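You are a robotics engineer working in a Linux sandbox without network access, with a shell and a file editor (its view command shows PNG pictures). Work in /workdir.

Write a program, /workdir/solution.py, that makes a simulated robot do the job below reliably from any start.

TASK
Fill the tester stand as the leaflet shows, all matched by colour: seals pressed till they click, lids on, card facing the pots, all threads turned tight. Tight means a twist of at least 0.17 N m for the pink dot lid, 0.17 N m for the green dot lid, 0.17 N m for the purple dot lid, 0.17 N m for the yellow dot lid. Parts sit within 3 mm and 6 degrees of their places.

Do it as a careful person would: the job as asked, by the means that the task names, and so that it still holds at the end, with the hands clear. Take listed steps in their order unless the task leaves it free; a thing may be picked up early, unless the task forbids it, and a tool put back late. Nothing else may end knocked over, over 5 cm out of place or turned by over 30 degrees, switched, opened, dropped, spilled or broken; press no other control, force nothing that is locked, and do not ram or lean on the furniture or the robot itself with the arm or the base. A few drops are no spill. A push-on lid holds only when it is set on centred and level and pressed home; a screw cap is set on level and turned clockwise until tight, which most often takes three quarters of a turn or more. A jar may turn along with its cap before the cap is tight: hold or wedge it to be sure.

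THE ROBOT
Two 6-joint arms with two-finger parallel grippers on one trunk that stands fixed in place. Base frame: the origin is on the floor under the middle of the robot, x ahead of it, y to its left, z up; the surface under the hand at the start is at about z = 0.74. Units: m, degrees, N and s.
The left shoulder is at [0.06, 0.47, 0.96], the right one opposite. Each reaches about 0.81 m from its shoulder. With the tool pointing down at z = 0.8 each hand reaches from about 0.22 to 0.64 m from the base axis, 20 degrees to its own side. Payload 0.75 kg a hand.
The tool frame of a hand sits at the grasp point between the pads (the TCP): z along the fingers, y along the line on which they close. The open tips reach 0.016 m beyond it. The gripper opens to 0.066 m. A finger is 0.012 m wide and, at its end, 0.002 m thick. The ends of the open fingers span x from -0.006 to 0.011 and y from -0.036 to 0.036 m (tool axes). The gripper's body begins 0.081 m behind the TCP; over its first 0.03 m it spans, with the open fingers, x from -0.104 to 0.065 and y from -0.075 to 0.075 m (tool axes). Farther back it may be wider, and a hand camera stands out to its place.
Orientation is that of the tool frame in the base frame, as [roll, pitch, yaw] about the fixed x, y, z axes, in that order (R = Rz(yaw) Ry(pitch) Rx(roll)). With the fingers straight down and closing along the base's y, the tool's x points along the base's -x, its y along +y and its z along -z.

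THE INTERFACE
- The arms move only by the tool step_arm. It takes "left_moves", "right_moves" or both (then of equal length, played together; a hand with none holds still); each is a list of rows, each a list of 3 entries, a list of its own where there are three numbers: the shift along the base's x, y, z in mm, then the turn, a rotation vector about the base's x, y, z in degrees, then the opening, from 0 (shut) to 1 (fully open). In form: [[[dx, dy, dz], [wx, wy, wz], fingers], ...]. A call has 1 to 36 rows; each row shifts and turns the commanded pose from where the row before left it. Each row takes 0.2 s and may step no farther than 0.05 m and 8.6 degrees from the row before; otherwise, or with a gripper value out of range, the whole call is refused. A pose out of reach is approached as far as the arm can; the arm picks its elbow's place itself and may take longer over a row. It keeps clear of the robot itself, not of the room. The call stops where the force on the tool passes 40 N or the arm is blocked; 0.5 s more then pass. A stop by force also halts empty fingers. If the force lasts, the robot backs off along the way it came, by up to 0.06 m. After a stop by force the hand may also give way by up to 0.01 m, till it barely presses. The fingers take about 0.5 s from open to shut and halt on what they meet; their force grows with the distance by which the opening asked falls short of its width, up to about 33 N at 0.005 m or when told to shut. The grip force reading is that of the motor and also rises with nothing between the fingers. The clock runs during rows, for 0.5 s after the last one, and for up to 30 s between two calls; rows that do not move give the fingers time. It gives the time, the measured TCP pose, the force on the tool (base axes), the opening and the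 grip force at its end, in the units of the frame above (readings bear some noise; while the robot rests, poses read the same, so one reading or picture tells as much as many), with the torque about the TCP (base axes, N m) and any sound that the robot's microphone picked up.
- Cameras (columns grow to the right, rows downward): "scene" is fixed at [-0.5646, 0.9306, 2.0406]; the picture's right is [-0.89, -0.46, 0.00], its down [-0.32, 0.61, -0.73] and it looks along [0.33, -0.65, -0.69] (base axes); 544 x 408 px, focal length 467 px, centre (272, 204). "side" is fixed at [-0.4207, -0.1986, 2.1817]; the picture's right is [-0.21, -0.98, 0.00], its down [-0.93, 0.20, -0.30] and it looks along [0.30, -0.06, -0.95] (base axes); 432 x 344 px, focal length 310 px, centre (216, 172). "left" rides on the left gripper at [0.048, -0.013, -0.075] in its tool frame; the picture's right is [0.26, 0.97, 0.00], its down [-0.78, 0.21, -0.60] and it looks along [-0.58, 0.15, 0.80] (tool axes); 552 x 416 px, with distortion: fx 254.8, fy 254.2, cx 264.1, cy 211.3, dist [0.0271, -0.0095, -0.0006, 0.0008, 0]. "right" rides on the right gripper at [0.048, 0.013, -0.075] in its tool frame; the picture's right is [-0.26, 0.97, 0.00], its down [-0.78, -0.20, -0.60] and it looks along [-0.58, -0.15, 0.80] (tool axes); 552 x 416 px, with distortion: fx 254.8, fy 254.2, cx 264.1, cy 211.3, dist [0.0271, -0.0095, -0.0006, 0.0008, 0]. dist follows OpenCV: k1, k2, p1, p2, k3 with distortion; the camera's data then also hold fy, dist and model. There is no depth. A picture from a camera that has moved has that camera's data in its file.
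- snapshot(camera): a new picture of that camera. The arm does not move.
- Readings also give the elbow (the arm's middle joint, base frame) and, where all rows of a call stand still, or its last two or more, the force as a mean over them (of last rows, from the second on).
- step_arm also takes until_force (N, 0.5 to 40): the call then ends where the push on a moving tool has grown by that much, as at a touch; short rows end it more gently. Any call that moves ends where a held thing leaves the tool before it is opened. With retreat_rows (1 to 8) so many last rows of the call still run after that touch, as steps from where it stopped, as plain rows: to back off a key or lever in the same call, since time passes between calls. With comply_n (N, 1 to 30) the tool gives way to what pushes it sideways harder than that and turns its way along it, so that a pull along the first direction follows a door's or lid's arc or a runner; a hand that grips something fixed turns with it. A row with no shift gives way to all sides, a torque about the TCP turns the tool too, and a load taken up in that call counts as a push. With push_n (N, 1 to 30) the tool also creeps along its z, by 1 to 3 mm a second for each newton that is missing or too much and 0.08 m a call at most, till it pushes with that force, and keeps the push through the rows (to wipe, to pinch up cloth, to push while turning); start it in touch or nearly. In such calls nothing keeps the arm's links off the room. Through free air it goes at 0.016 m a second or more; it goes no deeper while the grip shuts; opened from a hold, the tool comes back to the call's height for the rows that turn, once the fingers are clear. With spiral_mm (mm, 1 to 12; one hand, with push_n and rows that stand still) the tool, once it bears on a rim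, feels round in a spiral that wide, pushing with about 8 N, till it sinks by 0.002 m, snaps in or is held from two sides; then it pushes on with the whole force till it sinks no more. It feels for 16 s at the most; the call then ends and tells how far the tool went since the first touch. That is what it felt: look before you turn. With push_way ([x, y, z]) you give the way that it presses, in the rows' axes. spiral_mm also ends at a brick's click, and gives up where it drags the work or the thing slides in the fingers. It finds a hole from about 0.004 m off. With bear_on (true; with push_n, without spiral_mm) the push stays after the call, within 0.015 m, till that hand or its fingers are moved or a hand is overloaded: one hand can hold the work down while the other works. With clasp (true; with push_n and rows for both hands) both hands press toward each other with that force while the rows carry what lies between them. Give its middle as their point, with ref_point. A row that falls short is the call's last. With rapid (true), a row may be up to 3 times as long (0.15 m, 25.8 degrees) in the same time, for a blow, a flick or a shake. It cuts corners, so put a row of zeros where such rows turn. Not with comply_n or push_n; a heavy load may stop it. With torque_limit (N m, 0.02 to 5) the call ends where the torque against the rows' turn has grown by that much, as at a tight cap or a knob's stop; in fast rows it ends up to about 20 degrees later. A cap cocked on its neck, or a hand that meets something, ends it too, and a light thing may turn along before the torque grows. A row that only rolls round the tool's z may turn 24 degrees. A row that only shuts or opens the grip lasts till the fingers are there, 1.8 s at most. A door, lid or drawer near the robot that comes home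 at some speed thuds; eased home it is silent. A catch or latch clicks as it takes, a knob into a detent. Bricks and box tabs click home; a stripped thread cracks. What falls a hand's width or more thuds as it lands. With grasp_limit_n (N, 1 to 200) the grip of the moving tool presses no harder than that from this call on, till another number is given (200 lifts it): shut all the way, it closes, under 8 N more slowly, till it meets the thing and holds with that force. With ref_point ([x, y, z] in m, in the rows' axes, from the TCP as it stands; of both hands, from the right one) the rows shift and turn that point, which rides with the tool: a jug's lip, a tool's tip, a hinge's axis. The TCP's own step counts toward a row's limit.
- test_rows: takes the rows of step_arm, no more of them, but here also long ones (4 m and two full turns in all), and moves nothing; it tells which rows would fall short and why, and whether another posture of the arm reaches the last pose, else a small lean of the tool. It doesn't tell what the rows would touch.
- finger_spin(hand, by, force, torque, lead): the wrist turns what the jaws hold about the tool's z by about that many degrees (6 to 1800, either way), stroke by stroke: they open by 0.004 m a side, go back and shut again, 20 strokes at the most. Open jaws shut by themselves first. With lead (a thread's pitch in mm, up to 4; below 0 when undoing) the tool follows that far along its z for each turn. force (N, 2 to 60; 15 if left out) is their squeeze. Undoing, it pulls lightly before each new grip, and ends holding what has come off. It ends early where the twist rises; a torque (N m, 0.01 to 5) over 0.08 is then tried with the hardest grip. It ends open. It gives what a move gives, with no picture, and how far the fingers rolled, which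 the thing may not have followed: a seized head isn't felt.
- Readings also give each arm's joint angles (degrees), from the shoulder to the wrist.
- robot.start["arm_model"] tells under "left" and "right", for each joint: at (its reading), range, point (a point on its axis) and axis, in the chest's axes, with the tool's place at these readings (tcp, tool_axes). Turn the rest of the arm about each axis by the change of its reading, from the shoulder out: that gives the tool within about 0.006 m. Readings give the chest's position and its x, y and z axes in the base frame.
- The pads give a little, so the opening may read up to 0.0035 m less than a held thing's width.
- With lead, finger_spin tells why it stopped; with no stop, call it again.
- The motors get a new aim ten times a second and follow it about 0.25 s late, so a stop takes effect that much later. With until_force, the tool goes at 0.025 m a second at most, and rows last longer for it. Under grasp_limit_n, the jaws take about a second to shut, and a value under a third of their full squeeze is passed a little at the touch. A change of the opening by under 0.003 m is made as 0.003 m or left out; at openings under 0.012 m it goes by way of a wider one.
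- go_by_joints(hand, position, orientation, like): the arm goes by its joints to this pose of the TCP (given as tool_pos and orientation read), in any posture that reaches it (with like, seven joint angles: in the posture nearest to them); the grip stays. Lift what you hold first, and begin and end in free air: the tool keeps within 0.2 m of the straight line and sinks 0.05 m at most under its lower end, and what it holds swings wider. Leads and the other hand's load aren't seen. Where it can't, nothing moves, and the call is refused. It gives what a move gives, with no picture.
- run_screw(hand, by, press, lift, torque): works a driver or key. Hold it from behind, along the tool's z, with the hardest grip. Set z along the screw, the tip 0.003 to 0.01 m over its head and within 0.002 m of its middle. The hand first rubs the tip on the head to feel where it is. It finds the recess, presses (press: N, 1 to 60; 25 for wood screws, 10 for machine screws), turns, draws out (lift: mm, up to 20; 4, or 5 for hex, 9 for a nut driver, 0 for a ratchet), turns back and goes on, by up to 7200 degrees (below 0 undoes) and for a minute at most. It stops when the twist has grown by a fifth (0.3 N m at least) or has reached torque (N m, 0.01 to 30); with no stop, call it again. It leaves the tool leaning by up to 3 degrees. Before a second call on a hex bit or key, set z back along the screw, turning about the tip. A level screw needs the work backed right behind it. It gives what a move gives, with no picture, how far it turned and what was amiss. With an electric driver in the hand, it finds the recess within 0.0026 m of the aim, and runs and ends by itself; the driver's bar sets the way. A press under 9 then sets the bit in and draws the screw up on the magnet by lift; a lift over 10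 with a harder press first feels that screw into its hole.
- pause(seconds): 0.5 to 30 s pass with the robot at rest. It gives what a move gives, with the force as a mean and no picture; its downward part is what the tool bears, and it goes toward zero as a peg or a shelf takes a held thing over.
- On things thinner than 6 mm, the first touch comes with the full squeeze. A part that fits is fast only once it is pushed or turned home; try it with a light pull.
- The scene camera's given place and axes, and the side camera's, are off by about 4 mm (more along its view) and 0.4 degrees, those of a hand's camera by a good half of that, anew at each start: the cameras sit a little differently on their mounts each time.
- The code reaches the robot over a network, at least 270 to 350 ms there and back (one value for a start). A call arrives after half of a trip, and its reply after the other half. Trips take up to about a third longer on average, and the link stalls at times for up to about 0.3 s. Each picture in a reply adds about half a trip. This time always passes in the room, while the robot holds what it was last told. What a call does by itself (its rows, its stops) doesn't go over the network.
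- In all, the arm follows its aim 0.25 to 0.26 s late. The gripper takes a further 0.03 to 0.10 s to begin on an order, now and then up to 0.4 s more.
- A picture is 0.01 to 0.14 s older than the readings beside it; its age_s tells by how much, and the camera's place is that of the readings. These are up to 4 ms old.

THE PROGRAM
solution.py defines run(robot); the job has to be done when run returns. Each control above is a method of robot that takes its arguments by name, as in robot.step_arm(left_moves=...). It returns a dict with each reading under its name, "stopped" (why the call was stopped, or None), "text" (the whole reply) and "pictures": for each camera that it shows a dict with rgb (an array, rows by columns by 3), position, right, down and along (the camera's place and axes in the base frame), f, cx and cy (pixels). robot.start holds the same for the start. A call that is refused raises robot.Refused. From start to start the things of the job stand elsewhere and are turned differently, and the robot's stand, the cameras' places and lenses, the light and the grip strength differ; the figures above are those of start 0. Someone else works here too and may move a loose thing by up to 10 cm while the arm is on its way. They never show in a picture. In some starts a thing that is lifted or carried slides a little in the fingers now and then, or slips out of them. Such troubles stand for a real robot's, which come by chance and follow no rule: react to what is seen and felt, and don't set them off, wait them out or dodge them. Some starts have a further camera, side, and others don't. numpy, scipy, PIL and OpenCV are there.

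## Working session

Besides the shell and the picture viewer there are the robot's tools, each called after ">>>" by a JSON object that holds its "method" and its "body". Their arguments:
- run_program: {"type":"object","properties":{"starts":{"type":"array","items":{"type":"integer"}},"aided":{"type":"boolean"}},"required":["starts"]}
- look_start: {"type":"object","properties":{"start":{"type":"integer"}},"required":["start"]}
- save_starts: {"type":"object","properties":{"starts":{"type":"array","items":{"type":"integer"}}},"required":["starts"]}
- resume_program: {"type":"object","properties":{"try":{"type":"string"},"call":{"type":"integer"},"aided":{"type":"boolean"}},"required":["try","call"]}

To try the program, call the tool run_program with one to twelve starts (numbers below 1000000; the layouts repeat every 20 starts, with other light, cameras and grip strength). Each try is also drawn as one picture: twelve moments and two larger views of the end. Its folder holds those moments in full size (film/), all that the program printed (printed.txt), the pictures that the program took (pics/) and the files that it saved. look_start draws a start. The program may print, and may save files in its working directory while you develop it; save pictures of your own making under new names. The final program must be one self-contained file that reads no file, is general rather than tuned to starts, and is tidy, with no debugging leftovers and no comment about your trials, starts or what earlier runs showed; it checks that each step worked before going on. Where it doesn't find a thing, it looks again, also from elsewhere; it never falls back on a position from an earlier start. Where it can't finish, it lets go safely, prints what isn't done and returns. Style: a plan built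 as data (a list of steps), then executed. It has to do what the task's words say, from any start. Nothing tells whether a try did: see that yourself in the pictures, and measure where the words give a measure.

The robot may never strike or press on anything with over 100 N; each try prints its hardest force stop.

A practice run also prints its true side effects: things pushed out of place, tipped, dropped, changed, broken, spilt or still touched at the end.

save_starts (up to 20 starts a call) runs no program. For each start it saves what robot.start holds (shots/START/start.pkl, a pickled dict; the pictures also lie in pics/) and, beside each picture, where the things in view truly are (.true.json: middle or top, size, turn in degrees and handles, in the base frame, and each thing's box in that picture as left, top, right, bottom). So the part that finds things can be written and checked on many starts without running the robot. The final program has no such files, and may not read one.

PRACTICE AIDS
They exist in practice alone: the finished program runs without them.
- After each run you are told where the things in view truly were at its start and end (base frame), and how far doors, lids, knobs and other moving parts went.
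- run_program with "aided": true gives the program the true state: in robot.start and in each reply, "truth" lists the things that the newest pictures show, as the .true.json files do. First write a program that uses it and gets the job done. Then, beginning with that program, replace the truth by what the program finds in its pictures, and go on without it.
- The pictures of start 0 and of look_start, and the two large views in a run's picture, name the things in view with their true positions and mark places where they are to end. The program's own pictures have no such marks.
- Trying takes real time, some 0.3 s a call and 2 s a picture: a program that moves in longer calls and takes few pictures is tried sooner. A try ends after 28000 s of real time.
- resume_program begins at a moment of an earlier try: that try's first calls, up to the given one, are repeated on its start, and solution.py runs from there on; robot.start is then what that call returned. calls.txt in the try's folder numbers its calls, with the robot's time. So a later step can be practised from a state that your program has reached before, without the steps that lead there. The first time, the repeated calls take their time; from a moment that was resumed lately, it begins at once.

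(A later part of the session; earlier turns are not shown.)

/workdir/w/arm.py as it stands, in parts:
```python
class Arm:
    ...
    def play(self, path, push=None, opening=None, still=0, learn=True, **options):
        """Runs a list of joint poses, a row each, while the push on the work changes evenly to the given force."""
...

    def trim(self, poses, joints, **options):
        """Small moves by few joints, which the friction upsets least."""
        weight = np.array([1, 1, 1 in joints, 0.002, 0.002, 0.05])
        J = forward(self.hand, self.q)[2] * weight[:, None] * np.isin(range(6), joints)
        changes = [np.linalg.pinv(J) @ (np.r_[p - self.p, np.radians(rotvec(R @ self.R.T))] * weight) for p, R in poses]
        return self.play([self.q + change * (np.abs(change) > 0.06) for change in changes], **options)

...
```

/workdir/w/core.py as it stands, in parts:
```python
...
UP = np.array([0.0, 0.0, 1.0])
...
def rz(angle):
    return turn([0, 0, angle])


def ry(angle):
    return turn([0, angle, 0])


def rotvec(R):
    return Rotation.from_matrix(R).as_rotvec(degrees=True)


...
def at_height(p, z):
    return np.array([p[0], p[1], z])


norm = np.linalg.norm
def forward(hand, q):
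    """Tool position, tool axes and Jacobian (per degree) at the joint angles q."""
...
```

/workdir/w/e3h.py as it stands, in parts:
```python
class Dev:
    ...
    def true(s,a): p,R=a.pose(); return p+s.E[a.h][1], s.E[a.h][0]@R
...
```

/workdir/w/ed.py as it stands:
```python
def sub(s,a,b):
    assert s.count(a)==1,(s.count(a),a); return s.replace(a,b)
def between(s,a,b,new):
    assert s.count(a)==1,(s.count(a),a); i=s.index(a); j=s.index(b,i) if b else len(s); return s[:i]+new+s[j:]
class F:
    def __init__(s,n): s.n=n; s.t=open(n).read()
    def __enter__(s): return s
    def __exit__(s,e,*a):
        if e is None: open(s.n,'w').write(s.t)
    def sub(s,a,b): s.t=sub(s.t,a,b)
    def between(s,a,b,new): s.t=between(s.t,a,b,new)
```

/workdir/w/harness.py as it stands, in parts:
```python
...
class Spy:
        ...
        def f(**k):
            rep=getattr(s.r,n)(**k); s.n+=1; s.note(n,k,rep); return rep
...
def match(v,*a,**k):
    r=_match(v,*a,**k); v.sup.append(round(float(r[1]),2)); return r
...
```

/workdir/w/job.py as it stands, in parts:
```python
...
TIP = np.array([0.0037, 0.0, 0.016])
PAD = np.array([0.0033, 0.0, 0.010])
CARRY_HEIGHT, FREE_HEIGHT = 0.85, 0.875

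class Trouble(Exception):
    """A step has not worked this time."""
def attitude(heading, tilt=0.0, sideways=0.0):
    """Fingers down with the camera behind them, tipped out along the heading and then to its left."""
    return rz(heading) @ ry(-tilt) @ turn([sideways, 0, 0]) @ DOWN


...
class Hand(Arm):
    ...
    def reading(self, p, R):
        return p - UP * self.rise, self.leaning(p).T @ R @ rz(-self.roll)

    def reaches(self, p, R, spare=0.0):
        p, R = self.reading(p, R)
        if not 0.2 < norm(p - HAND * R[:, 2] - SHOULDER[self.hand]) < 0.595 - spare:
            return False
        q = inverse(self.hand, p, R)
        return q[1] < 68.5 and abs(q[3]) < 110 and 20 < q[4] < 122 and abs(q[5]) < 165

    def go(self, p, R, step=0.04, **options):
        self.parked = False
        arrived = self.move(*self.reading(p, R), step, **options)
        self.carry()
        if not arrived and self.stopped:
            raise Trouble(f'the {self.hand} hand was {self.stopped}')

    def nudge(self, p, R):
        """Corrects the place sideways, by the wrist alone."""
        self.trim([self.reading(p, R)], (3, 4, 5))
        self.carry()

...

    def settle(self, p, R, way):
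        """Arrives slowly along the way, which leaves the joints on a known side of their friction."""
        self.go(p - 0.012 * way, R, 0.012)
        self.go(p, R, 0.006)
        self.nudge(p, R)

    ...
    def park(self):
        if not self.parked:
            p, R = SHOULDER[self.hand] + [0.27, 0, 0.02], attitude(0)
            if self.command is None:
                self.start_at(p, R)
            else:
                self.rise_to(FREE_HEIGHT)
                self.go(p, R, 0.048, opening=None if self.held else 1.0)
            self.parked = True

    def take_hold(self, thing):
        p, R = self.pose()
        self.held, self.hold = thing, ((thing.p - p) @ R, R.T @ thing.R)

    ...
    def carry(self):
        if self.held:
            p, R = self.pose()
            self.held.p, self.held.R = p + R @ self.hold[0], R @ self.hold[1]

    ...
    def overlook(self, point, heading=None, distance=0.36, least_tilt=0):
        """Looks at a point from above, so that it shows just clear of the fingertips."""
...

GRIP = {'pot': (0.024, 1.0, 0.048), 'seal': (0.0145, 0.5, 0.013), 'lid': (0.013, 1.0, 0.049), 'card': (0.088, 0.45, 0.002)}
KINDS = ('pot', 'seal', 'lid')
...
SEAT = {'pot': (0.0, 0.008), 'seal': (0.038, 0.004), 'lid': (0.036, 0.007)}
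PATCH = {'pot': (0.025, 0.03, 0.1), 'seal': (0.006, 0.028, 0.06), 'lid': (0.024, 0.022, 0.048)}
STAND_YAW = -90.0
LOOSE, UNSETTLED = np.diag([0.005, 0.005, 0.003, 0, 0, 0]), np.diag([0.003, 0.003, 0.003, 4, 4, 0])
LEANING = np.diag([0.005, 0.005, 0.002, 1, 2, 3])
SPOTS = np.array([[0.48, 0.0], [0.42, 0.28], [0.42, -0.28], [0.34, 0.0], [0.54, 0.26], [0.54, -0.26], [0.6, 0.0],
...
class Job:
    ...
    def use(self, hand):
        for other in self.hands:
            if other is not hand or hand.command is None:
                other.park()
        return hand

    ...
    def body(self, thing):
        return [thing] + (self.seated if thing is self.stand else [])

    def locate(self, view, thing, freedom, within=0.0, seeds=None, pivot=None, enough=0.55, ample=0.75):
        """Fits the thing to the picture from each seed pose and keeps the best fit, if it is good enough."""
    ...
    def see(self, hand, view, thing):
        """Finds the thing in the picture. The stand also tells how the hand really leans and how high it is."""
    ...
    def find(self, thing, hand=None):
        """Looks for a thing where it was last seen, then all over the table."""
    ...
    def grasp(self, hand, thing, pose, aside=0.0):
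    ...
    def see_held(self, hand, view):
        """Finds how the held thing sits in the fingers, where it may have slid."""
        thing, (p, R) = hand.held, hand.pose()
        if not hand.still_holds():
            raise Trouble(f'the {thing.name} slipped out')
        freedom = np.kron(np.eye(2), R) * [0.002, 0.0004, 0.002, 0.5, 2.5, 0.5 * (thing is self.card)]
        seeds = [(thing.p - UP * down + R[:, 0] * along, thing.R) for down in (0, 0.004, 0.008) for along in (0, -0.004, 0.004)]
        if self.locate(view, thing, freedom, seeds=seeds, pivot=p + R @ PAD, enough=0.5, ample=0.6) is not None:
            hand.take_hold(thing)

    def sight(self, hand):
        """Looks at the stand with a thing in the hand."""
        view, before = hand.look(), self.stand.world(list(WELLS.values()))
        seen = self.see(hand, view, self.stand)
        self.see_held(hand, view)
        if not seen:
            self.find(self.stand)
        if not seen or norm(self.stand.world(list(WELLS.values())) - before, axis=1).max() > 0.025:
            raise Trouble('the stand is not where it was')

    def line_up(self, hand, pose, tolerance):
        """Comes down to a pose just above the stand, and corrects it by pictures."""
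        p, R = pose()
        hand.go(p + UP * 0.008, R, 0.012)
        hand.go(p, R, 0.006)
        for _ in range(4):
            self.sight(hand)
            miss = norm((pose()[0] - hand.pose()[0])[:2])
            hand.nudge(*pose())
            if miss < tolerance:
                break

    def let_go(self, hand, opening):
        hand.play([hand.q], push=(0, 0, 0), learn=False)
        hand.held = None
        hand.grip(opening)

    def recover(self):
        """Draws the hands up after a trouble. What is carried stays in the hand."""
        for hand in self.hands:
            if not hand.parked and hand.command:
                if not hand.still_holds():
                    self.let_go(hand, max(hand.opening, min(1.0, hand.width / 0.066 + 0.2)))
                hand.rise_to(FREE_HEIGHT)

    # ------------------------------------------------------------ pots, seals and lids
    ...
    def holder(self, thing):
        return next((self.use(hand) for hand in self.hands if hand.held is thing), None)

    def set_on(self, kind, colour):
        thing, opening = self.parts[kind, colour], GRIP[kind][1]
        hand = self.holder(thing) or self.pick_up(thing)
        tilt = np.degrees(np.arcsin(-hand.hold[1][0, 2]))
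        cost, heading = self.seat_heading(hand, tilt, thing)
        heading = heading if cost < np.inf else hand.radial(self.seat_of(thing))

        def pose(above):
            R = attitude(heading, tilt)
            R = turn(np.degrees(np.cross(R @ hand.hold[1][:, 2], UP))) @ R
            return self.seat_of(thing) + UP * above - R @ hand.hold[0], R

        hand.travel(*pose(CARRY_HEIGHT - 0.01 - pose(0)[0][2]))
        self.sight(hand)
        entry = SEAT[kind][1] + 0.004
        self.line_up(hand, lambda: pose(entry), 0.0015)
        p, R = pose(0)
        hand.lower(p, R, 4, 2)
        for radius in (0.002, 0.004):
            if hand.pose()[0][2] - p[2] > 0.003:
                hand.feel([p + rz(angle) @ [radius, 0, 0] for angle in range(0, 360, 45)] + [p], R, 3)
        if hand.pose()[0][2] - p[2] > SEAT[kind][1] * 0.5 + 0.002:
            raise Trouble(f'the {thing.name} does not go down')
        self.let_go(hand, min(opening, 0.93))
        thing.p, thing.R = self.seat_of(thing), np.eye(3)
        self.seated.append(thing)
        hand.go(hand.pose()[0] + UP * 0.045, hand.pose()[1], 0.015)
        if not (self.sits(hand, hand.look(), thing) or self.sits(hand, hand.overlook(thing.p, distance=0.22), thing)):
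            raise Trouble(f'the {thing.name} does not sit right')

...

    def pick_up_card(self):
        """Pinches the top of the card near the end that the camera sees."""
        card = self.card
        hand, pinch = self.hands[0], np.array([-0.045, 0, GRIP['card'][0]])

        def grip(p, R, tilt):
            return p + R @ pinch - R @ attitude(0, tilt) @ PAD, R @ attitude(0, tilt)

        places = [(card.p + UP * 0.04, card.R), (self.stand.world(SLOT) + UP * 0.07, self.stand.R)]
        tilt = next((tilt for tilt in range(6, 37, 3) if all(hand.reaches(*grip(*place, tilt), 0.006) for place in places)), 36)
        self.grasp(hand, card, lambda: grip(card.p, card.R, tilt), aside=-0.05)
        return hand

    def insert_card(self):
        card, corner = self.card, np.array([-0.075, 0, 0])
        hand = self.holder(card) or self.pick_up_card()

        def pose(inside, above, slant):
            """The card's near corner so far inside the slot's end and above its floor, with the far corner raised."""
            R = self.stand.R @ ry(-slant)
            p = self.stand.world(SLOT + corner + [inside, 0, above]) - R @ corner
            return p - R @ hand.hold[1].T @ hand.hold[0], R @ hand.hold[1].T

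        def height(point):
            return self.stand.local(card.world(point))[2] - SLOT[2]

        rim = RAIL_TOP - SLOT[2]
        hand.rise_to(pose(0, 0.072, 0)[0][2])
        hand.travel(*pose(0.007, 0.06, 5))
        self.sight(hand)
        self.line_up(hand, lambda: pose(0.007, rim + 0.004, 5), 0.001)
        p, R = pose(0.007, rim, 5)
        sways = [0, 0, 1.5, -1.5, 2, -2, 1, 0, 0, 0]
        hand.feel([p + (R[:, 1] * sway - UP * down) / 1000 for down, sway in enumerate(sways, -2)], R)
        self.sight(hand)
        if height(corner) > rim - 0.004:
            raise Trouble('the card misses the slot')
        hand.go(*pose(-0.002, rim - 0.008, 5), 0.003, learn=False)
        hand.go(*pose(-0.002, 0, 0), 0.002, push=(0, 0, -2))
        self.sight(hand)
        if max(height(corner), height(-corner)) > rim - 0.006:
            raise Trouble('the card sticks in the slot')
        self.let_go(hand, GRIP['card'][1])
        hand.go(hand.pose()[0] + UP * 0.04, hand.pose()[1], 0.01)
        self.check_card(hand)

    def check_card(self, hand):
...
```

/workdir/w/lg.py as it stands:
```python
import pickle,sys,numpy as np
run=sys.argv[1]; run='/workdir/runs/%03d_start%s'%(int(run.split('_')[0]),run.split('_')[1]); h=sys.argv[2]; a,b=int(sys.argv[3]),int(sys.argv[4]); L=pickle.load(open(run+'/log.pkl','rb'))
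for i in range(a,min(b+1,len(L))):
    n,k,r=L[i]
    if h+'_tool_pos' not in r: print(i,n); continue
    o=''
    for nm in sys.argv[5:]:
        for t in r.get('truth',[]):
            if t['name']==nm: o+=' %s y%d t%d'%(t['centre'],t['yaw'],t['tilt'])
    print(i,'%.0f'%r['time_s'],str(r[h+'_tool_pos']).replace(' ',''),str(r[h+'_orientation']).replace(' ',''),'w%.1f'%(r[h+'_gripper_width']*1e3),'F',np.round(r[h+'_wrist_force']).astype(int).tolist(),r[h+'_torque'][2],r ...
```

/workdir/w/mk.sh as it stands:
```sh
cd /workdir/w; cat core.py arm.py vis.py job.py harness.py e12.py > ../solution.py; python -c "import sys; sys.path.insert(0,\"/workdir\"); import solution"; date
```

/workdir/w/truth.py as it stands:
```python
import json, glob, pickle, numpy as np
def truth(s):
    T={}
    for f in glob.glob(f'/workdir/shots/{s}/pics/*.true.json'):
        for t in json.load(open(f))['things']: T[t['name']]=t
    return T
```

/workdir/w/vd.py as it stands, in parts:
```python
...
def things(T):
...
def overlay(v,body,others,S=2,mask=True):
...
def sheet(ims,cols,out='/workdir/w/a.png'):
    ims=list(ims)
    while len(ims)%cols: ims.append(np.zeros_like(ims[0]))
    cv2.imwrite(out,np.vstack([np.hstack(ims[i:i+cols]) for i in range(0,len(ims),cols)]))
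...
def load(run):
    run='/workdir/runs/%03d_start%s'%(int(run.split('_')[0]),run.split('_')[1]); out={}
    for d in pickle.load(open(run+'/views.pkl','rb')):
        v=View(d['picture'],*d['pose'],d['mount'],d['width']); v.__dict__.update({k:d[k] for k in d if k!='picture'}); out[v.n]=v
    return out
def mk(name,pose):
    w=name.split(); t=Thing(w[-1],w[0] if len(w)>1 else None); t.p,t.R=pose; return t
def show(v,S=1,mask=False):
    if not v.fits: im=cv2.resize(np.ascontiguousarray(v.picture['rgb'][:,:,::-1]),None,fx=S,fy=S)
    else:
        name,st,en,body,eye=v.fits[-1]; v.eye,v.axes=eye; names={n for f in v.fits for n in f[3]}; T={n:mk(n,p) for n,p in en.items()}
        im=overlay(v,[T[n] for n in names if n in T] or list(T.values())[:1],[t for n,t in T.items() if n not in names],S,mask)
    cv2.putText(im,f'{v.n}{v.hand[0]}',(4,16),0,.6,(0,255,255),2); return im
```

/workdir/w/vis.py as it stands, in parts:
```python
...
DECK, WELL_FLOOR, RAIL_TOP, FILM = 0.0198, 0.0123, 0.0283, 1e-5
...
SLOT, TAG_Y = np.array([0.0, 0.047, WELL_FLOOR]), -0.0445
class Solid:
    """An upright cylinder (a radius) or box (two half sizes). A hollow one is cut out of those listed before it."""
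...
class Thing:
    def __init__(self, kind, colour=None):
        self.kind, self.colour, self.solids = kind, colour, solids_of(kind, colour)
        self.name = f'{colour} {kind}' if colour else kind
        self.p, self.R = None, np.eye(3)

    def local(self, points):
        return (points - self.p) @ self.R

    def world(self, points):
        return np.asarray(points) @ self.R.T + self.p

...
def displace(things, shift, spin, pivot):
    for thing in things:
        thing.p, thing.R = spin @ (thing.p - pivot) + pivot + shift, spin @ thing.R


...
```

View /workdir/w/a.png

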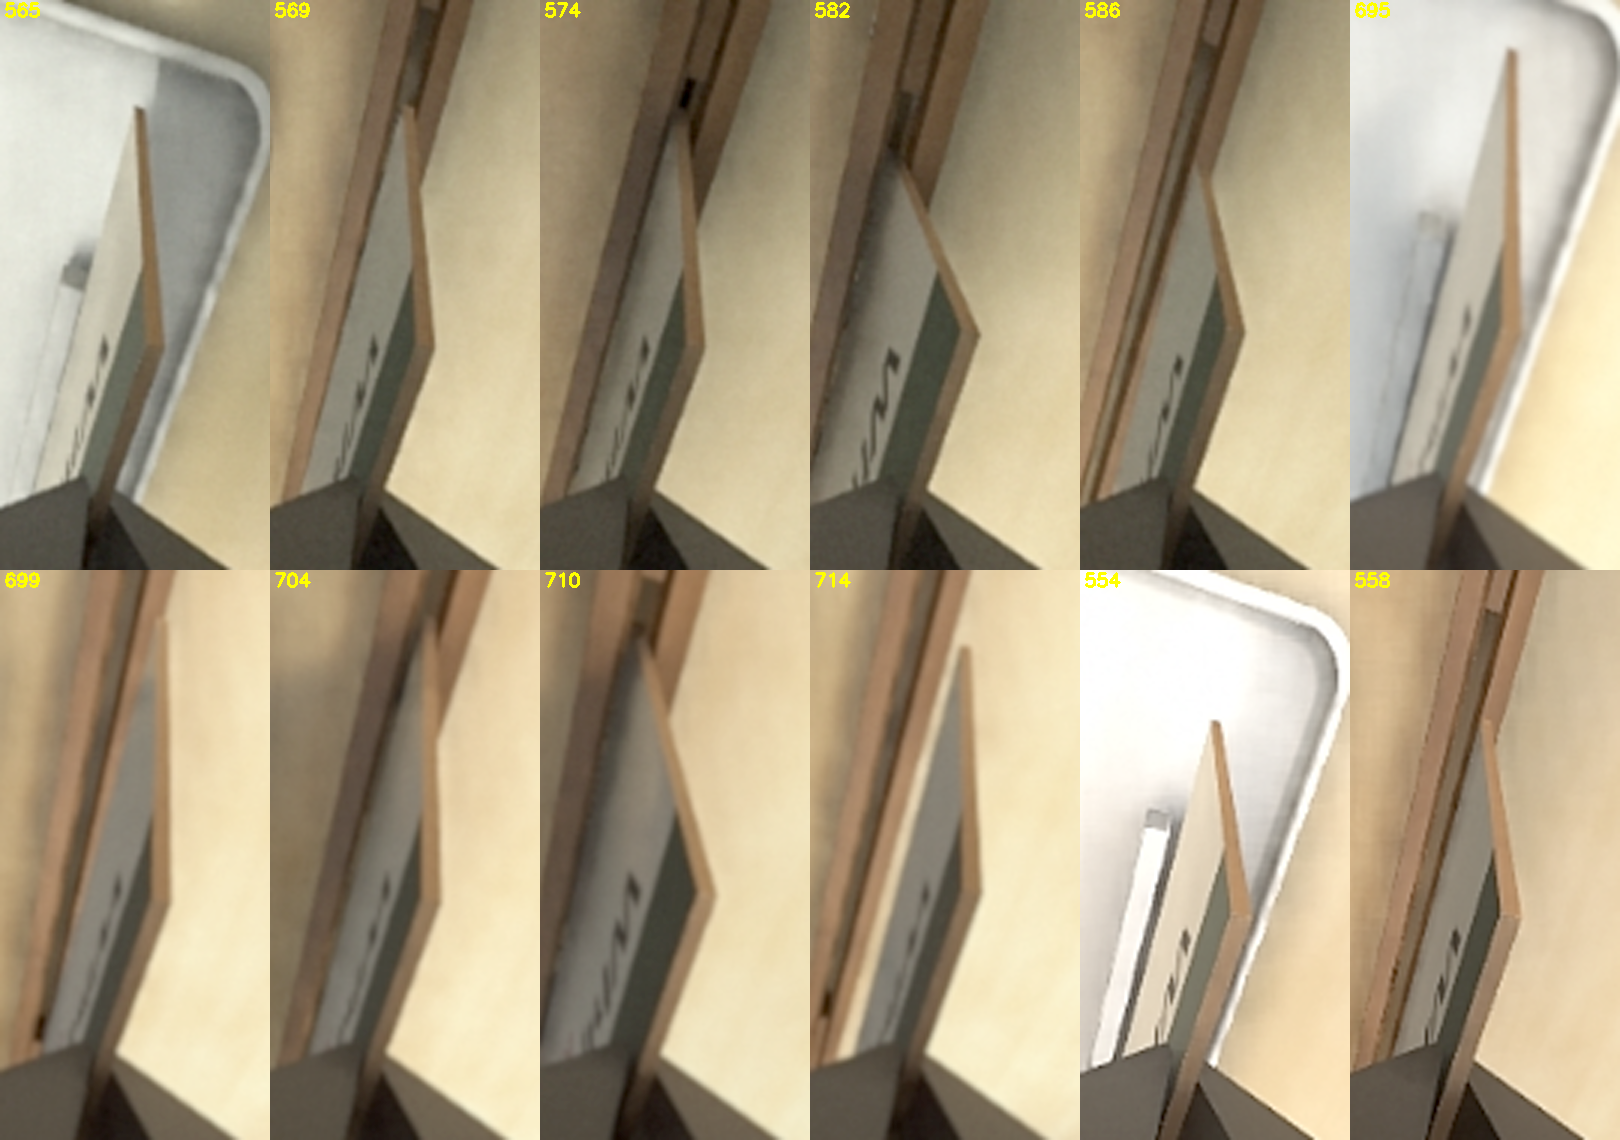

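```bash
cd /workdir/w; cp job.py job_v2.py; cat > p.py <<'EOF'
from ed import *
with F('arm.py') as f:
    f.between("    def trim(self","    def grip",'''    def trim(self, poses, joints, lever, **options):
        """Small moves of the point at the lever (tool axes) by few joints, which the friction upsets least."""
        weight = np.array([1, 1, 1 in joints, 0.002, 0.002, 0.05])
        J = forward(self.hand, self.q)[2]
        J[:3] += np.cross(J[3:].T, self.R @ lever).T
        solver = np.linalg.pinv(J * weight[:, None] * np.isin(range(6), joints)) * weight
        changes = [solver @ np.r_[p - self.p + (R - self.R) @ lever, np.radians(rotvec(R @ self.R.T))] for p, R in poses]
        return self.play([self.q + change * (np.abs(change) > 0.06) for change in changes], **options)

''')
with F('vis.py') as f:
    f.sub("""        self.p, self.R = None, np.eye(3)
""","""        self.p, self.R = None, np.eye(3)
        self.foot = np.array([-0.075 * (kind == 'card'), 0, 0])
""")
with F('job.py') as f:
    f.between("    def nudge(self","    def settle",'''    def lever(self):
        """The point that fine moves are meant for, in tool axes: the foot of what is held, or else the fingertips."""
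        return self.hold[0] + self.hold[1] @ self.held.foot if self.held else TIP

    def miss(self, p, R):
        here, axes = self.pose()
        return p - here + (R - axes) @ self.lever()

    def nudge(self, p, R):
        """Corrects the place sideways, by the wrist alone."""
        self.trim([self.reading(p, R)], (3, 4, 5), self.lever())
        self.carry()

    def feel(self, points, R, push=0.0):
        """Goes through points close by, by the wrist and the shoulder's lift, and ends with a push downward."""
        self.trim([self.reading(p, R) for p in points], (1, 3, 4, 5), self.lever(), push=(0, 0, -push), learn=False)
        self.carry()

    def lower(self, p, R, rows, push):
        self.feel(np.linspace(p - UP * self.miss(p, R)[2], p, rows + 1)[1:], R, push)

    def free_height(self):
        return FREE_HEIGHT if not self.held else CLEAR_HEIGHT + 1.1 * self.hold[0][2]

    def rise_to(self, z):
        p, R = self.pose()
        if p[2] < z - 0.004:
            self.go(at_height(p, z), R, 0.025, push=(0, 0, 0))

    def travel(self, p, R, **options):
        """Up to a free height, across, and down to the pose."""
        if norm((p - self.pose()[0])[:2]) > 0.03:
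            height = max(p[2] + 0.01, self.free_height())
            self.rise_to(height)
            self.go(at_height(p, height), R, **options)
        self.go(p, R, 0.012, **options)

''')
    f.sub("CARRY_HEIGHT, FREE_HEIGHT = 0.85, 0.875","CLEAR_HEIGHT, CARRY_HEIGHT, FREE_HEIGHT = 0.822, 0.85, 0.875")
    f.sub("""                self.rise_to(FREE_HEIGHT)
                self.go(p, R, 0.048, opening=None""","""                self.rise_to(self.free_height())
                self.go(p, R, 0.048, opening=None""")
    f.sub("                hand.rise_to(FREE_HEIGHT)\n","                hand.rise_to(hand.free_height())\n")
    f.sub("'card': (0.088, 0.45, 0.002)","'card': (0.08, 0.45, 0.002)")
    f.between("        freedom = np.kron(np.eye(2), R) * [0.002","    def sight",'''        if thing is not self.card:
            seeds = [(thing.p - UP * down + R[:, 0] * along, thing.R) for down in (0, 0.004, 0.008) for along in (0, -0.004, 0.004)]
            if self.locate(view, thing, np.kron(np.eye(2), R) @ SLIDING, 0, seeds, p + R @ PAD, enough=0.5, ample=0.6) is not None:
                hand.take_hold(thing)

''')
    f.sub("LEANING = np.diag([0.005, 0.005, 0.002, 1, 2, 3])","LEANING, SLIDING = np.diag([0.005, 0.005, 0.002, 1, 2, 3]), np.diag([0.002, 0.0004, 0.002, 0.5, 2.5, 0])")
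    f.sub("miss = norm((pose()[0] - hand.pose()[0])[:2])","miss = norm(hand.miss(*pose())[:2])")
    f.sub("if hand.pose()[0][2] - p[2] > 0.003:","if -hand.miss(p, R)[2] > 0.003:")
    f.sub("if hand.pose()[0][2] - p[2] > SEAT[kind][1] * 0.5 + 0.002:","if -hand.miss(p, R)[2] > SEAT[kind][1] * 0.5 + 0.002:")
    f.between("    def pick_up_card",None,'''    def pick_up_card(self):
        """Pinches the top of the card, with the fingers tipped along it as far as the reach demands."""
        card = self.card
        hand, pinch = self.hands[0], np.array([-0.03, 0, GRIP['card'][0]])

        def grip(p, R, tilt):
            return p + R @ pinch - R @ attitude(0, tilt) @ PAD, R @ attitude(0, tilt)

        places = [(card.p + UP * 0.04, card.R), (self.stand.world(SLOT) + UP * 0.07, self.stand.R @ ry(-CARD_SLANT))]
        tilt = next((tilt for tilt in range(0, 31, 3) if all(hand.reaches(*grip(*place, tilt), 0.006) for place in places)), 30)
        self.grasp(hand, card, lambda: grip(card.p, card.R, tilt), aside=-0.05)
        return hand

    def second_view(self):
        """The right hand's picture of the slot, placed so that the stand is where the left hand saw it."""
        hand, p, R = self.hands[1], self.stand.p, self.stand.R
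        for heading in (50, 60, 40):
            view = hand.overlook(self.stand.world(SLOT + UP * 0.05), self.stand.yaw + 90 + heading, 0.4, 20)
            if view and self.see(hand, view, self.stand):
                back = R @ self.stand.R.T
                view.eye, view.axes = back @ (view.eye - self.stand.p) + p, back @ view.axes
                displace(self.body(self.stand), p - self.stand.p, back, self.stand.p)
                yield view

    def watch_card(self, hand):
        """Finds how the card sits in the fingers, whose own camera sees it only edge-on."""
        card, (p, R) = self.card, hand.pose()
        freedom = np.kron(np.eye(2), R) * [0.005, 0.0002, 0.005, 0.2, 5, 0.3]
        seeds = [(card.p - UP * down, card.R) for down in (0, 0.006, 0.012, -0.006, 0.018)]
        if not any(self.locate(view, card, freedom, 0, seeds, p + R @ PAD, enough=0.5, ample=0.7) is not None for view in self.second_view()):
            raise Trouble('the card cannot be made out in the hand')
        hand.take_hold(card)

    def insert_card(self):
        """Dips the near corner into the slot, draws it against the slot's end and lets the far corner sink."""
        card = self.card
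        hand = self.holder(card) or self.pick_up_card()

        def pose(inside, above):
            """The card's near corner so far from its place along the slot, and so far above the rail."""
            R = self.stand.R @ ry(-CARD_SLANT) @ hand.hold[1].T
            return self.stand.world(at_height(SLOT + card.foot, RAIL_TOP) + [inside, 0, above]) - R @ hand.lever(), R

        hand.travel(*pose(0.01, 0.04))
        self.sight(hand)
        self.watch_card(hand)
        self.line_up(hand, lambda: pose(0.008, 0.006), 0.001)
        hand.lower(*pose(0.008, -0.009), 8, 0)
        self.watch_card(hand)
        if self.stand.local(card.world(card.foot))[2] > RAIL_TOP - 0.005:
            raise Trouble('the card misses the slot')
        hand.feel([pose(inside, -0.009)[0] for inside in np.linspace(0.006, -0.005, 6)], pose(0, 0)[1])
        self.let_go(hand, GRIP['card'][1])
        card.p, card.R = self.stand.world(SLOT), self.stand.R
        hand.go(hand.pose()[0] + UP * 0.045, hand.pose()[1], 0.01)
        self.check_card(hand)

    def check_card(self, hand):
        card = self.card
        for heading in (self.stand.yaw + 90, self.stand.yaw + 70, None):
            view = hand.overlook(self.stand.world(SLOT), heading, 0.3)
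            if view and self.see(hand, view, self.stand):
                card.p, card.R = self.stand.world(SLOT), self.stand.R
                if self.see(hand, view, card):
                    off, askew = self.stand.local(card.p) - SLOT, rotvec(self.stand.R.T @ card.R)
                    self.twists = off, askew
                    if (np.abs(off) < [0.004, 0.006, 0.007]).all() and (np.abs(askew) < [7, 3, 3]).all():
                        return
        self.find(card)
        raise Trouble('the card does not sit right')
''')
    f.sub("STAND_YAW = -90.0\n","STAND_YAW, CARD_SLANT = -90.0, 9.0\n")
    f.sub("        self.check_card(hand)\n","        self.check_card(self.use(hand))\n")
EOF
python p.py; echo "resume=('021_start17',553)" > cfg.py; sh mk.sh
```

```text
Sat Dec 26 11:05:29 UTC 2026
```

>>> {"method": "resume_program", "body": {"try": "runs/021_start17", "call": 553, "aided": true}}

```text
start 17: the program ran to its end; ended at 922 s after 34 calls; force stops 1, the hardest at 40 N; side effects: none; picture: runs/022_start17/film.png
truly, at the start (base frame, m): tester stand middle [0.602, 0.046, 0.754], turned -89.0 degrees; pink pot middle [0.537, 0.352, 0.765], turned -91.0 degrees; green pot middle [0.453, 0.354, 0.765], turned -91.0 degrees; purple pot middle [0.557, 0.264, 0.765], turned -136.0 degrees; yellow pot middle [0.452, 0.27, 0.765], turned -91.0 degrees; header card middle [0.61, 0.309, 0.794], turned -91.0 degrees; pink seal middle [0.637, -0.182, 0.752], turned 87.0 degrees; pink dot lid middle [0.495, -0.26, 0.756], turned 87.0 degrees; green seal middle [0.43, -0.173, 0.752], turned 87.0 degrees; green dot lid middle [0.633, -0.266, 0.756], turned 87.0 degrees; purple seal middle [0.568, -0.179, 0.752], turned 87.0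 degrees; purple dot lid middle [0.426, -0.257, 0.756], turned 87.0 degrees; yellow seal middle [0.499, -0.176, 0.752], turned 87.0 degrees; yellow dot lid middle [0.564, -0.263, 0.756], turned 87.0 degrees; lid tray middle [0.531, -0.22, 0.745], turned -93.0 degrees
truly, at the end (base frame, m): tester stand middle [0.389, 0.048, 0.754], turned -91.0 degrees; pink pot middle [0.383, 0.16, 0.773], turned 103.0 degrees; green pot middle [0.381, 0.086, 0.773], turned 111.0 degrees; purple pot middle [0.38, 0.011, 0.773], turned -130.0 degrees; yellow pot middle [0.379, -0.064, 0.773], turned 133.0 degrees; header card middle [0.432, 0.048, 0.802], turned -91.0 degrees; pink seal middle [0.383, 0.16, 0.796], turned -38.0 degrees; pink dot lid middle [0.383, 0.16, 0.796], turned 145.0 degrees; green dot lid middle [0.381, 0.086, 0.796], turned 128.0 degrees; purple seal middle [0.38, 0.011, 0.796], turned 45.0 degrees; purple dot lid middle [0.38, 0.011, 0.796], turned -130.0 degrees; yellow dot lid middle [0.379, -0.064, 0.796], turned 130.0 degrees; microwave door middle [0.106, -0.686, 1.04], turned to 0.0 degrees (shut 0.0, open 100.0); pot tray middle [0.508, 0.311, 0.75], turned -91.0 degrees; lid tray middle [0.531, -0.22, 0.745], turned -93.0 degrees
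truly, parts that move: microwave door turns from 0 (shut) to 100 (open) degrees: 0 at the start, 0 to 0 on the way, 0 at the end
587 pip[-1,-1,0] t0 grp[-1,-1,0] t0 pup[0,-1,0] t0 yep[1,-1,0] t0 pis[-1,-1,36] t0 grs[-1,-1,36] t0 pus[0,-1,36] t0 yes[1,-1,36] t0 pil[-1,-1,32] t0 grl[-1,-1,32] t0 pul[0,-1,32] t0 yel[1,-1,32] t0 cac[-1,-4,0] t5
```

```bash
cd /workdir/w; cut -c1-140 ../runs/022_start17/trace.txt | grep -v held; python lg.py 22_17 left 560 587 'header card' | grep -v snap| cut -c1-150 | uniq -f2; python - <<'EOF'
from vd import *
V=load('22_17'); ns=[n for n in V if V[n].hand=='right']+[max(V)]
sheet([show(V[n],1.3) for n in ns],2)
EOF
```

```text
[553 869s] ===== 22 insert_card
[555 872s] approach left card
[558 877s]   l see card [0.71, 0.72, 0.72, 0.7, 0.28, 0.35] d[-5.7,-5.9,-0.4] tilt2.8 err[-6.7,3.4,-0.7] yaw1.2
[558 877s]   q [-13.  36.  70.  -3.  73.  74.] left lean[3.2 2.2 0.1] roll3.3 rise-3.3
[562 883s]   settled off [-0.3,-0.1,-4.0]
[569 892s]   l see stand [0.91] d[1.2,-2.4,0.8] tilt0.3 err[-1.7,-1.0,0.8] yaw1.6
[571 896s]   r see stand [0.98] d[-2.7,-0.2,0.1] tilt0.3 err[-3.6,-1.3,0.1] yaw0.1
[571 896s]   r see card [0.94] d[0.3,9.4,-14.1] tilt3.4 err[0.7,-1.4,-1.8] yaw1.6
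[574 900s]   l see stand [0.89] d[2.1,-0.0,0.6] tilt0.4 err[1.2,-1.1,0.6] yaw1.9
[576 902s]   l see stand [0.9] d[-0.6,1.6,0.7] tilt0.3 err[0.2,-0.4,0.7] yaw1.9
[580 907s]   r see stand [0.97] d[-6.6,0.1,-1.3] tilt0.1 err[-6.0,-0.8,-1.3] yaw0.2
[580 907s]   r see card [0.89] d[-0.0,0.8,1.6] tilt8.7 err[2.1,-5.9,-0.3] yaw2.1
[583 914s]   z 0.8583
[587 921s]   l see stand [0.99] d[-5.4,-3.1,-2.5] tilt0.5 err[-4.8,-4.0,-2.5] yaw0.4
[587 921s]   l see card [1.0] d[-0.4,0.6,-1.9] tilt4.0 err[-0.7,-1.9,-1.6] yaw0.3
[587 921s]   card [-0.6,-0.4,-1.9] [ 4.   0.1 -0.1]
[587 921s] pip[-1,-1,0] t0 grp[-1,-1,0] t0 pup[0,-1,0] t0 yep[1,-1,0] t0 pis[-1,-1,36] t0 grs[-1,-1,36] t0 pus[0,-1,36] t0 yes[1,-1,36] t0 p
560 881 [0.6054,0.3393,0.8417] [-177.5,3.0,93.8] w30.1 F [-2, 0, 2] 0.03    [0.61, 0.309, 0.794] y-91 t3
561 882 [0.6066,0.3381,0.835] [-178.2,2.7,93.3] w30.1 F [1, 0, 1] 0.06    [0.61, 0.309, 0.794] y-91 t3
562 883 [0.6072,0.3378,0.8328] [-178.5,2.7,93.3] w30.1 F [0, 0, 0] -0.06    [0.61, 0.309, 0.794] y-91 t3
563 885 [0.6064,0.338,0.833] [-178.3,2.6,93.3] w0.8 F [-8, 3, 0] 0.01    [0.605, 0.309, 0.794] y-91 t2
564 887 [0.6042,0.3392,0.854] [-177.3,2.1,93.4] w1.0 F [1, 0, -3] 0.0    [0.602, 0.315, 0.806] y-91 t9
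566 888 [0.6029,0.3396,0.9192] [-177.3,2.1,93.2] w0.8 F [1, 0, -4] -0.09    [0.601, 0.315, 0.872] y-91 t9
567 891 [0.4305,0.0767,0.9205] [-178.6,12.5,92.0] w0.8 F [-5, 7, -2] -0.07    [0.43, 0.047, 0.874] y-93 t2
568 892 [0.4328,0.0794,0.904] [-178.7,12.8,92.0] w0.8 F [1, -1, 2] 0.07    [0.432, 0.049, 0.858] y-93 t2
570 896 [0.4327,0.0797,0.9033] [-178.7,12.7,92.0] w0.8 F [0, 0, 0] 0.03    [0.432, 0.05, 0.857] y-93 t2
572 899 [0.433,0.081,0.8846] [-177.3,17.9,94.3] w0.8 F [6, -6, -1] 0.05    [0.431, 0.047, 0.84] y-91 t8
573 900 [0.4338,0.0806,0.8789] [-177.3,18.2,94.3] w0.8 F [0, 0, 2] 0.01    [0.432, 0.047, 0.835] y-91 t8
575 902 [0.4364,0.0813,0.8781] [-178.0,18.2,94.3] w0.8 F [0, 0, 1] -0.06    [0.435, 0.047, 0.834] y-91 t8
577 904 [0.4342,0.0827,0.8764] [-177.4,17.8,94.6] w0.8 F [-1, 1, 0] -0.1    [0.432, 0.049, 0.833] y-91 t8
578 906 [0.4367,0.0809,0.8688] [-177.7,18.2,94.8] w0.8 F [-1, 1, 3] 0.01    [0.435, 0.047, 0.825] y-91 t8
579 907 [0.4367,0.0811,0.8685] [-177.6,18.1,94.8] w0.8 F [0, 0, 1] 0.0    [0.435, 0.047, 0.825] y-91 t8
581 911 [0.437,0.0871,0.8642] [-177.7,16.5,94.8] w0.8 F [6, -7, -1] -0.03    [0.436, 0.054, 0.82] y-91 t6
582 912 [0.4368,0.0871,0.8638] [-177.7,16.5,94.9] w0.8 F [4, -4, -2] -0.07    [0.436, 0.054, 0.819] y-91 t6
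583 914 [0.4367,0.0871,0.8638] [-177.7,16.5,94.9] w29.8 F [4, -4, -1] -0.09    [0.432, 0.048, 0.802] y-91 t5
584 915 [0.4357,0.0877,0.9061] [-177.4,16.5,94.8] w29.8 F [0, 1, -3] -0.03    [0.432, 0.048, 0.802] y-91 t5
585 918 [0.4358,0.0876,0.907] [-177.5,16.6,94.8] w29.8 F [0, -1, -3] -0.05    [0.432, 0.048, 0.802] y-91 t5
586 921 [0.382,0.0628,0.9662] [-176.8,-0.9,-175.4] w65.8 F [-6, 7, -2] -0.09    [0.432, 0.048, 0.802] y-91 t5
```

View /workdir/w/a.png

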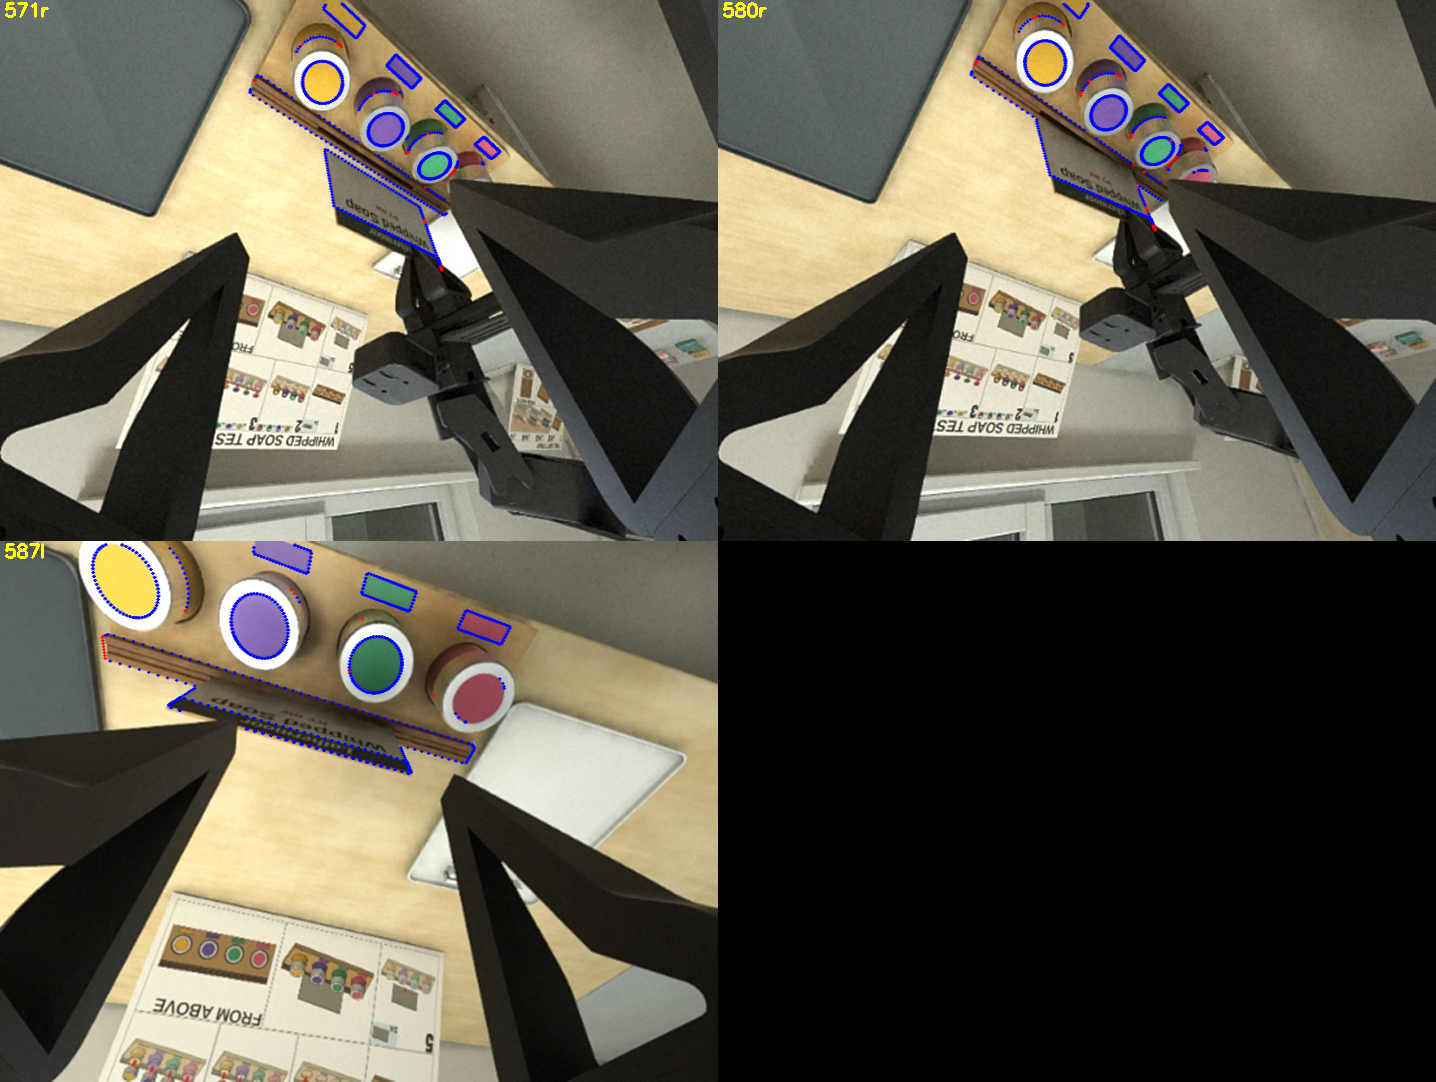

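```bash
cd /workdir/w; python -c "
import cv2,json
im=cv2.imread('../runs/022_start17/film.png'); print(im.shape); h,w=im.shape[:2]; cv2.imwrite('a.png',im[int(h*.55):])
import glob
f=glob.glob('../shots/17/pics/*scene*.true.json')+glob.glob('../shots/17/*scene*.true.json'); d=json.load(open(f[0])); print(type(d), [t for t in (d if isinstance(d,list) else d.get('things',d)) if 'card' in str(t) or 'stand' in str(t)])
"; python lg.py 19_10 left 340 348 'header card' 'tester stand' | grep -v snap | cut -c1-190 | tail -4
```

```text
(1000, 1280, 3)
<class 'dict'> [{'name': 'tester stand', 'centre': [0.602, 0.046, 0.754], 'size': [0.3, 0.11, 0.028], 'yaw': -89.0, 'tilt': 0, 'foot_top_z': [0.74, 0.768], 'box': [139, 196, 200, 276]}, {'name': 'header card', 'centre': [0.61, 0.309, 0.794], 'size': [0.15, 0.002, 0.1], 'yaw': -91.0, 'tilt': 3, 'foot_top_z': [0.744, 0.844], 'box': [122, 265, 150, 331]}]
344 540 [0.2935,0.0664,0.8556] [-179.3,6.1,91.5] w0.8 F [-3, 5, 1] -0.01    [0.295, 0.025, 0.806] y-89 t1 [0.248, 0.025, 0.754] y-89 t0
345 543 [0.2937,0.0665,0.8557] [-179.3,6.1,91.5] w29.8 F [1, -1, 1] 0.0    [0.296, 0.025, 0.802] y-89 t1 [0.248, 0.025, 0.754] y-89 t0
346 545 [0.2944,0.0669,0.8954] [-179.6,6.1,91.5] w29.8 F [0, 0, -3] -0.05    [0.296, 0.025, 0.802] y-89 t1 [0.248, 0.025, 0.754] y-89 t0
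347 548 [0.1717,0.0338,0.9362] [-179.9,19.2,-178.9] w65.8 F [1, -1, -3] -0.09    [0.296, 0.025, 0.802] y-89 t1 [0.248, 0.025, 0.754] y-89 t0
```

View /workdir/w/a.png

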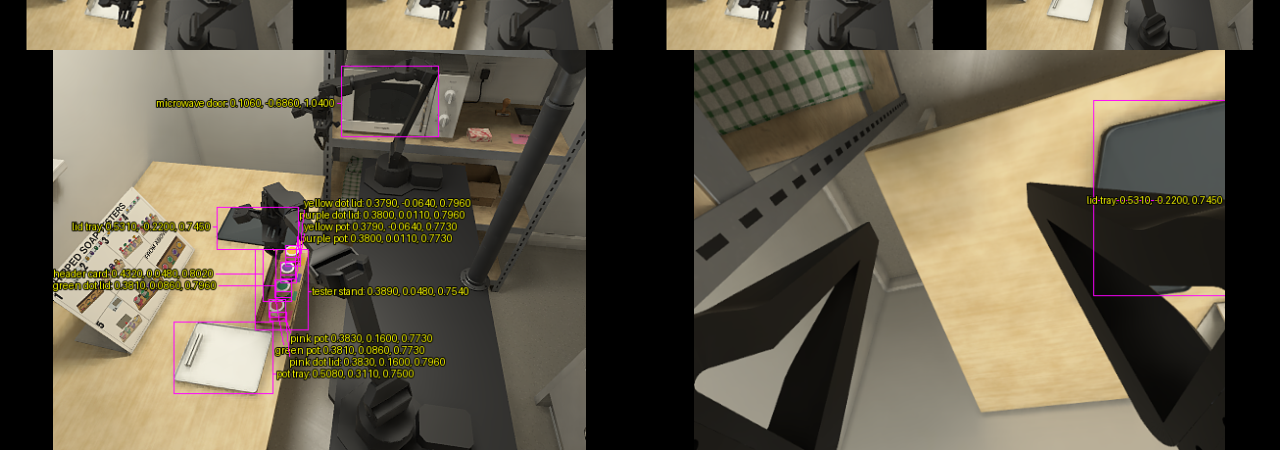

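```bash
cd /workdir/w; cat > t9.py <<'EOF'
from vd import *
import itertools
LEANING=np.diag([0.005, 0.005, 0.002, 1, 2, 3]); ims=[]
def card(low):
    t=Thing('card')
    if low: t.solids=[Solid('dark', (0.075, 0.001), low, 0.1), Solid('black', (0.075, FILM), 0.08, 0.1, (0, -0.001)), Solid('wood', (0.075, 0.001), 0.1, 0.1 + FILM),Solid('vague',(0.075,0.001),0,low)]
    return t
for run in ('22_17','21_17','21_7','21_10','21_1','19_10','20_7'):
    for n,v in load(run).items():
        for name,st,en,body,eye in v.fits:
            if name!='card' or 'card' not in en or v.width<.02 or v.hand!='left' or en['card'][0][2]>.75 or (run[:2]=='21' and n>570 and run!='21_7'): continue
            T=things(v.truth)['card']; v.eye,v.axes=eye; o=[]
            for low in (0,.012):
                t=card(low); t.p,t.R=en['card']; t.R=rz(t.yaw); oth=[mk(k,p) for k,p in st.items() if k!=name]
                s=v.match([t],oth,t.p,np.diag([0.005, 0.005, 0.002, 2, 2, 3]),.02)[1]
                o.append('%.2f mid%s lean%.1f'%(s,np.round((t.world(UP*.05)-v.truth['header card']['centre'])*1e3,0),rotvec(rz(-t.yaw)@t.R)[0]))
            print(run,n,v.width,*o)
            if v.width<.04: ims.append(overlay(v,[t],oth,1.3)[:400,200:620])
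sheet(ims,3)
EOF
python t9.py
```

```text
22_17 558 0.0301 0.71 mid[-4.  3. -1.] lean-2.7 0.82 mid[-4.  3. -1.] lean-2.0
21_17 14 0.0659 0.90 mid[ 0.  8. -1.] lean-0.9 0.96 mid[ 2.  9. -1.] lean0.8
21_17 558 0.0301 0.81 mid[-3.  5. -2.] lean-2.3 0.89 mid[-2.  5. -2.] lean-1.4
21_7 18 0.066 0.90 mid[-1.  2.  2.] lean-0.5 0.98 mid[0. 1. 2.] lean1.1
21_7 688 0.03 0.77 mid[-1.  3.  2.] lean-0.3 0.87 mid[-1.  2.  2.] lean0.2
21_10 18 0.066 0.90 mid[-1. -0.  1.] lean-0.9 0.97 mid[ 1. -1.  0.] lean0.4
21_10 547 0.0296 0.79 mid[-1.  3. -0.] lean-0.2 0.83 mid[-1.  3. -0.] lean-0.4
21_1 14 0.066 0.92 mid[-14. -14.   1.] lean-3.0 0.98 mid[-13. -14.   1.] lean-0.2
19_10 318 0.03 0.78 mid[-4.  2.  2.] lean-1.8 0.94 mid[-0.  0.  1.] lean2.3
20_7 18 0.066 0.91 mid[ 1.  2. -1.] lean-1.2 0.98 mid[ 2.  1. -1.] lean0.6
```

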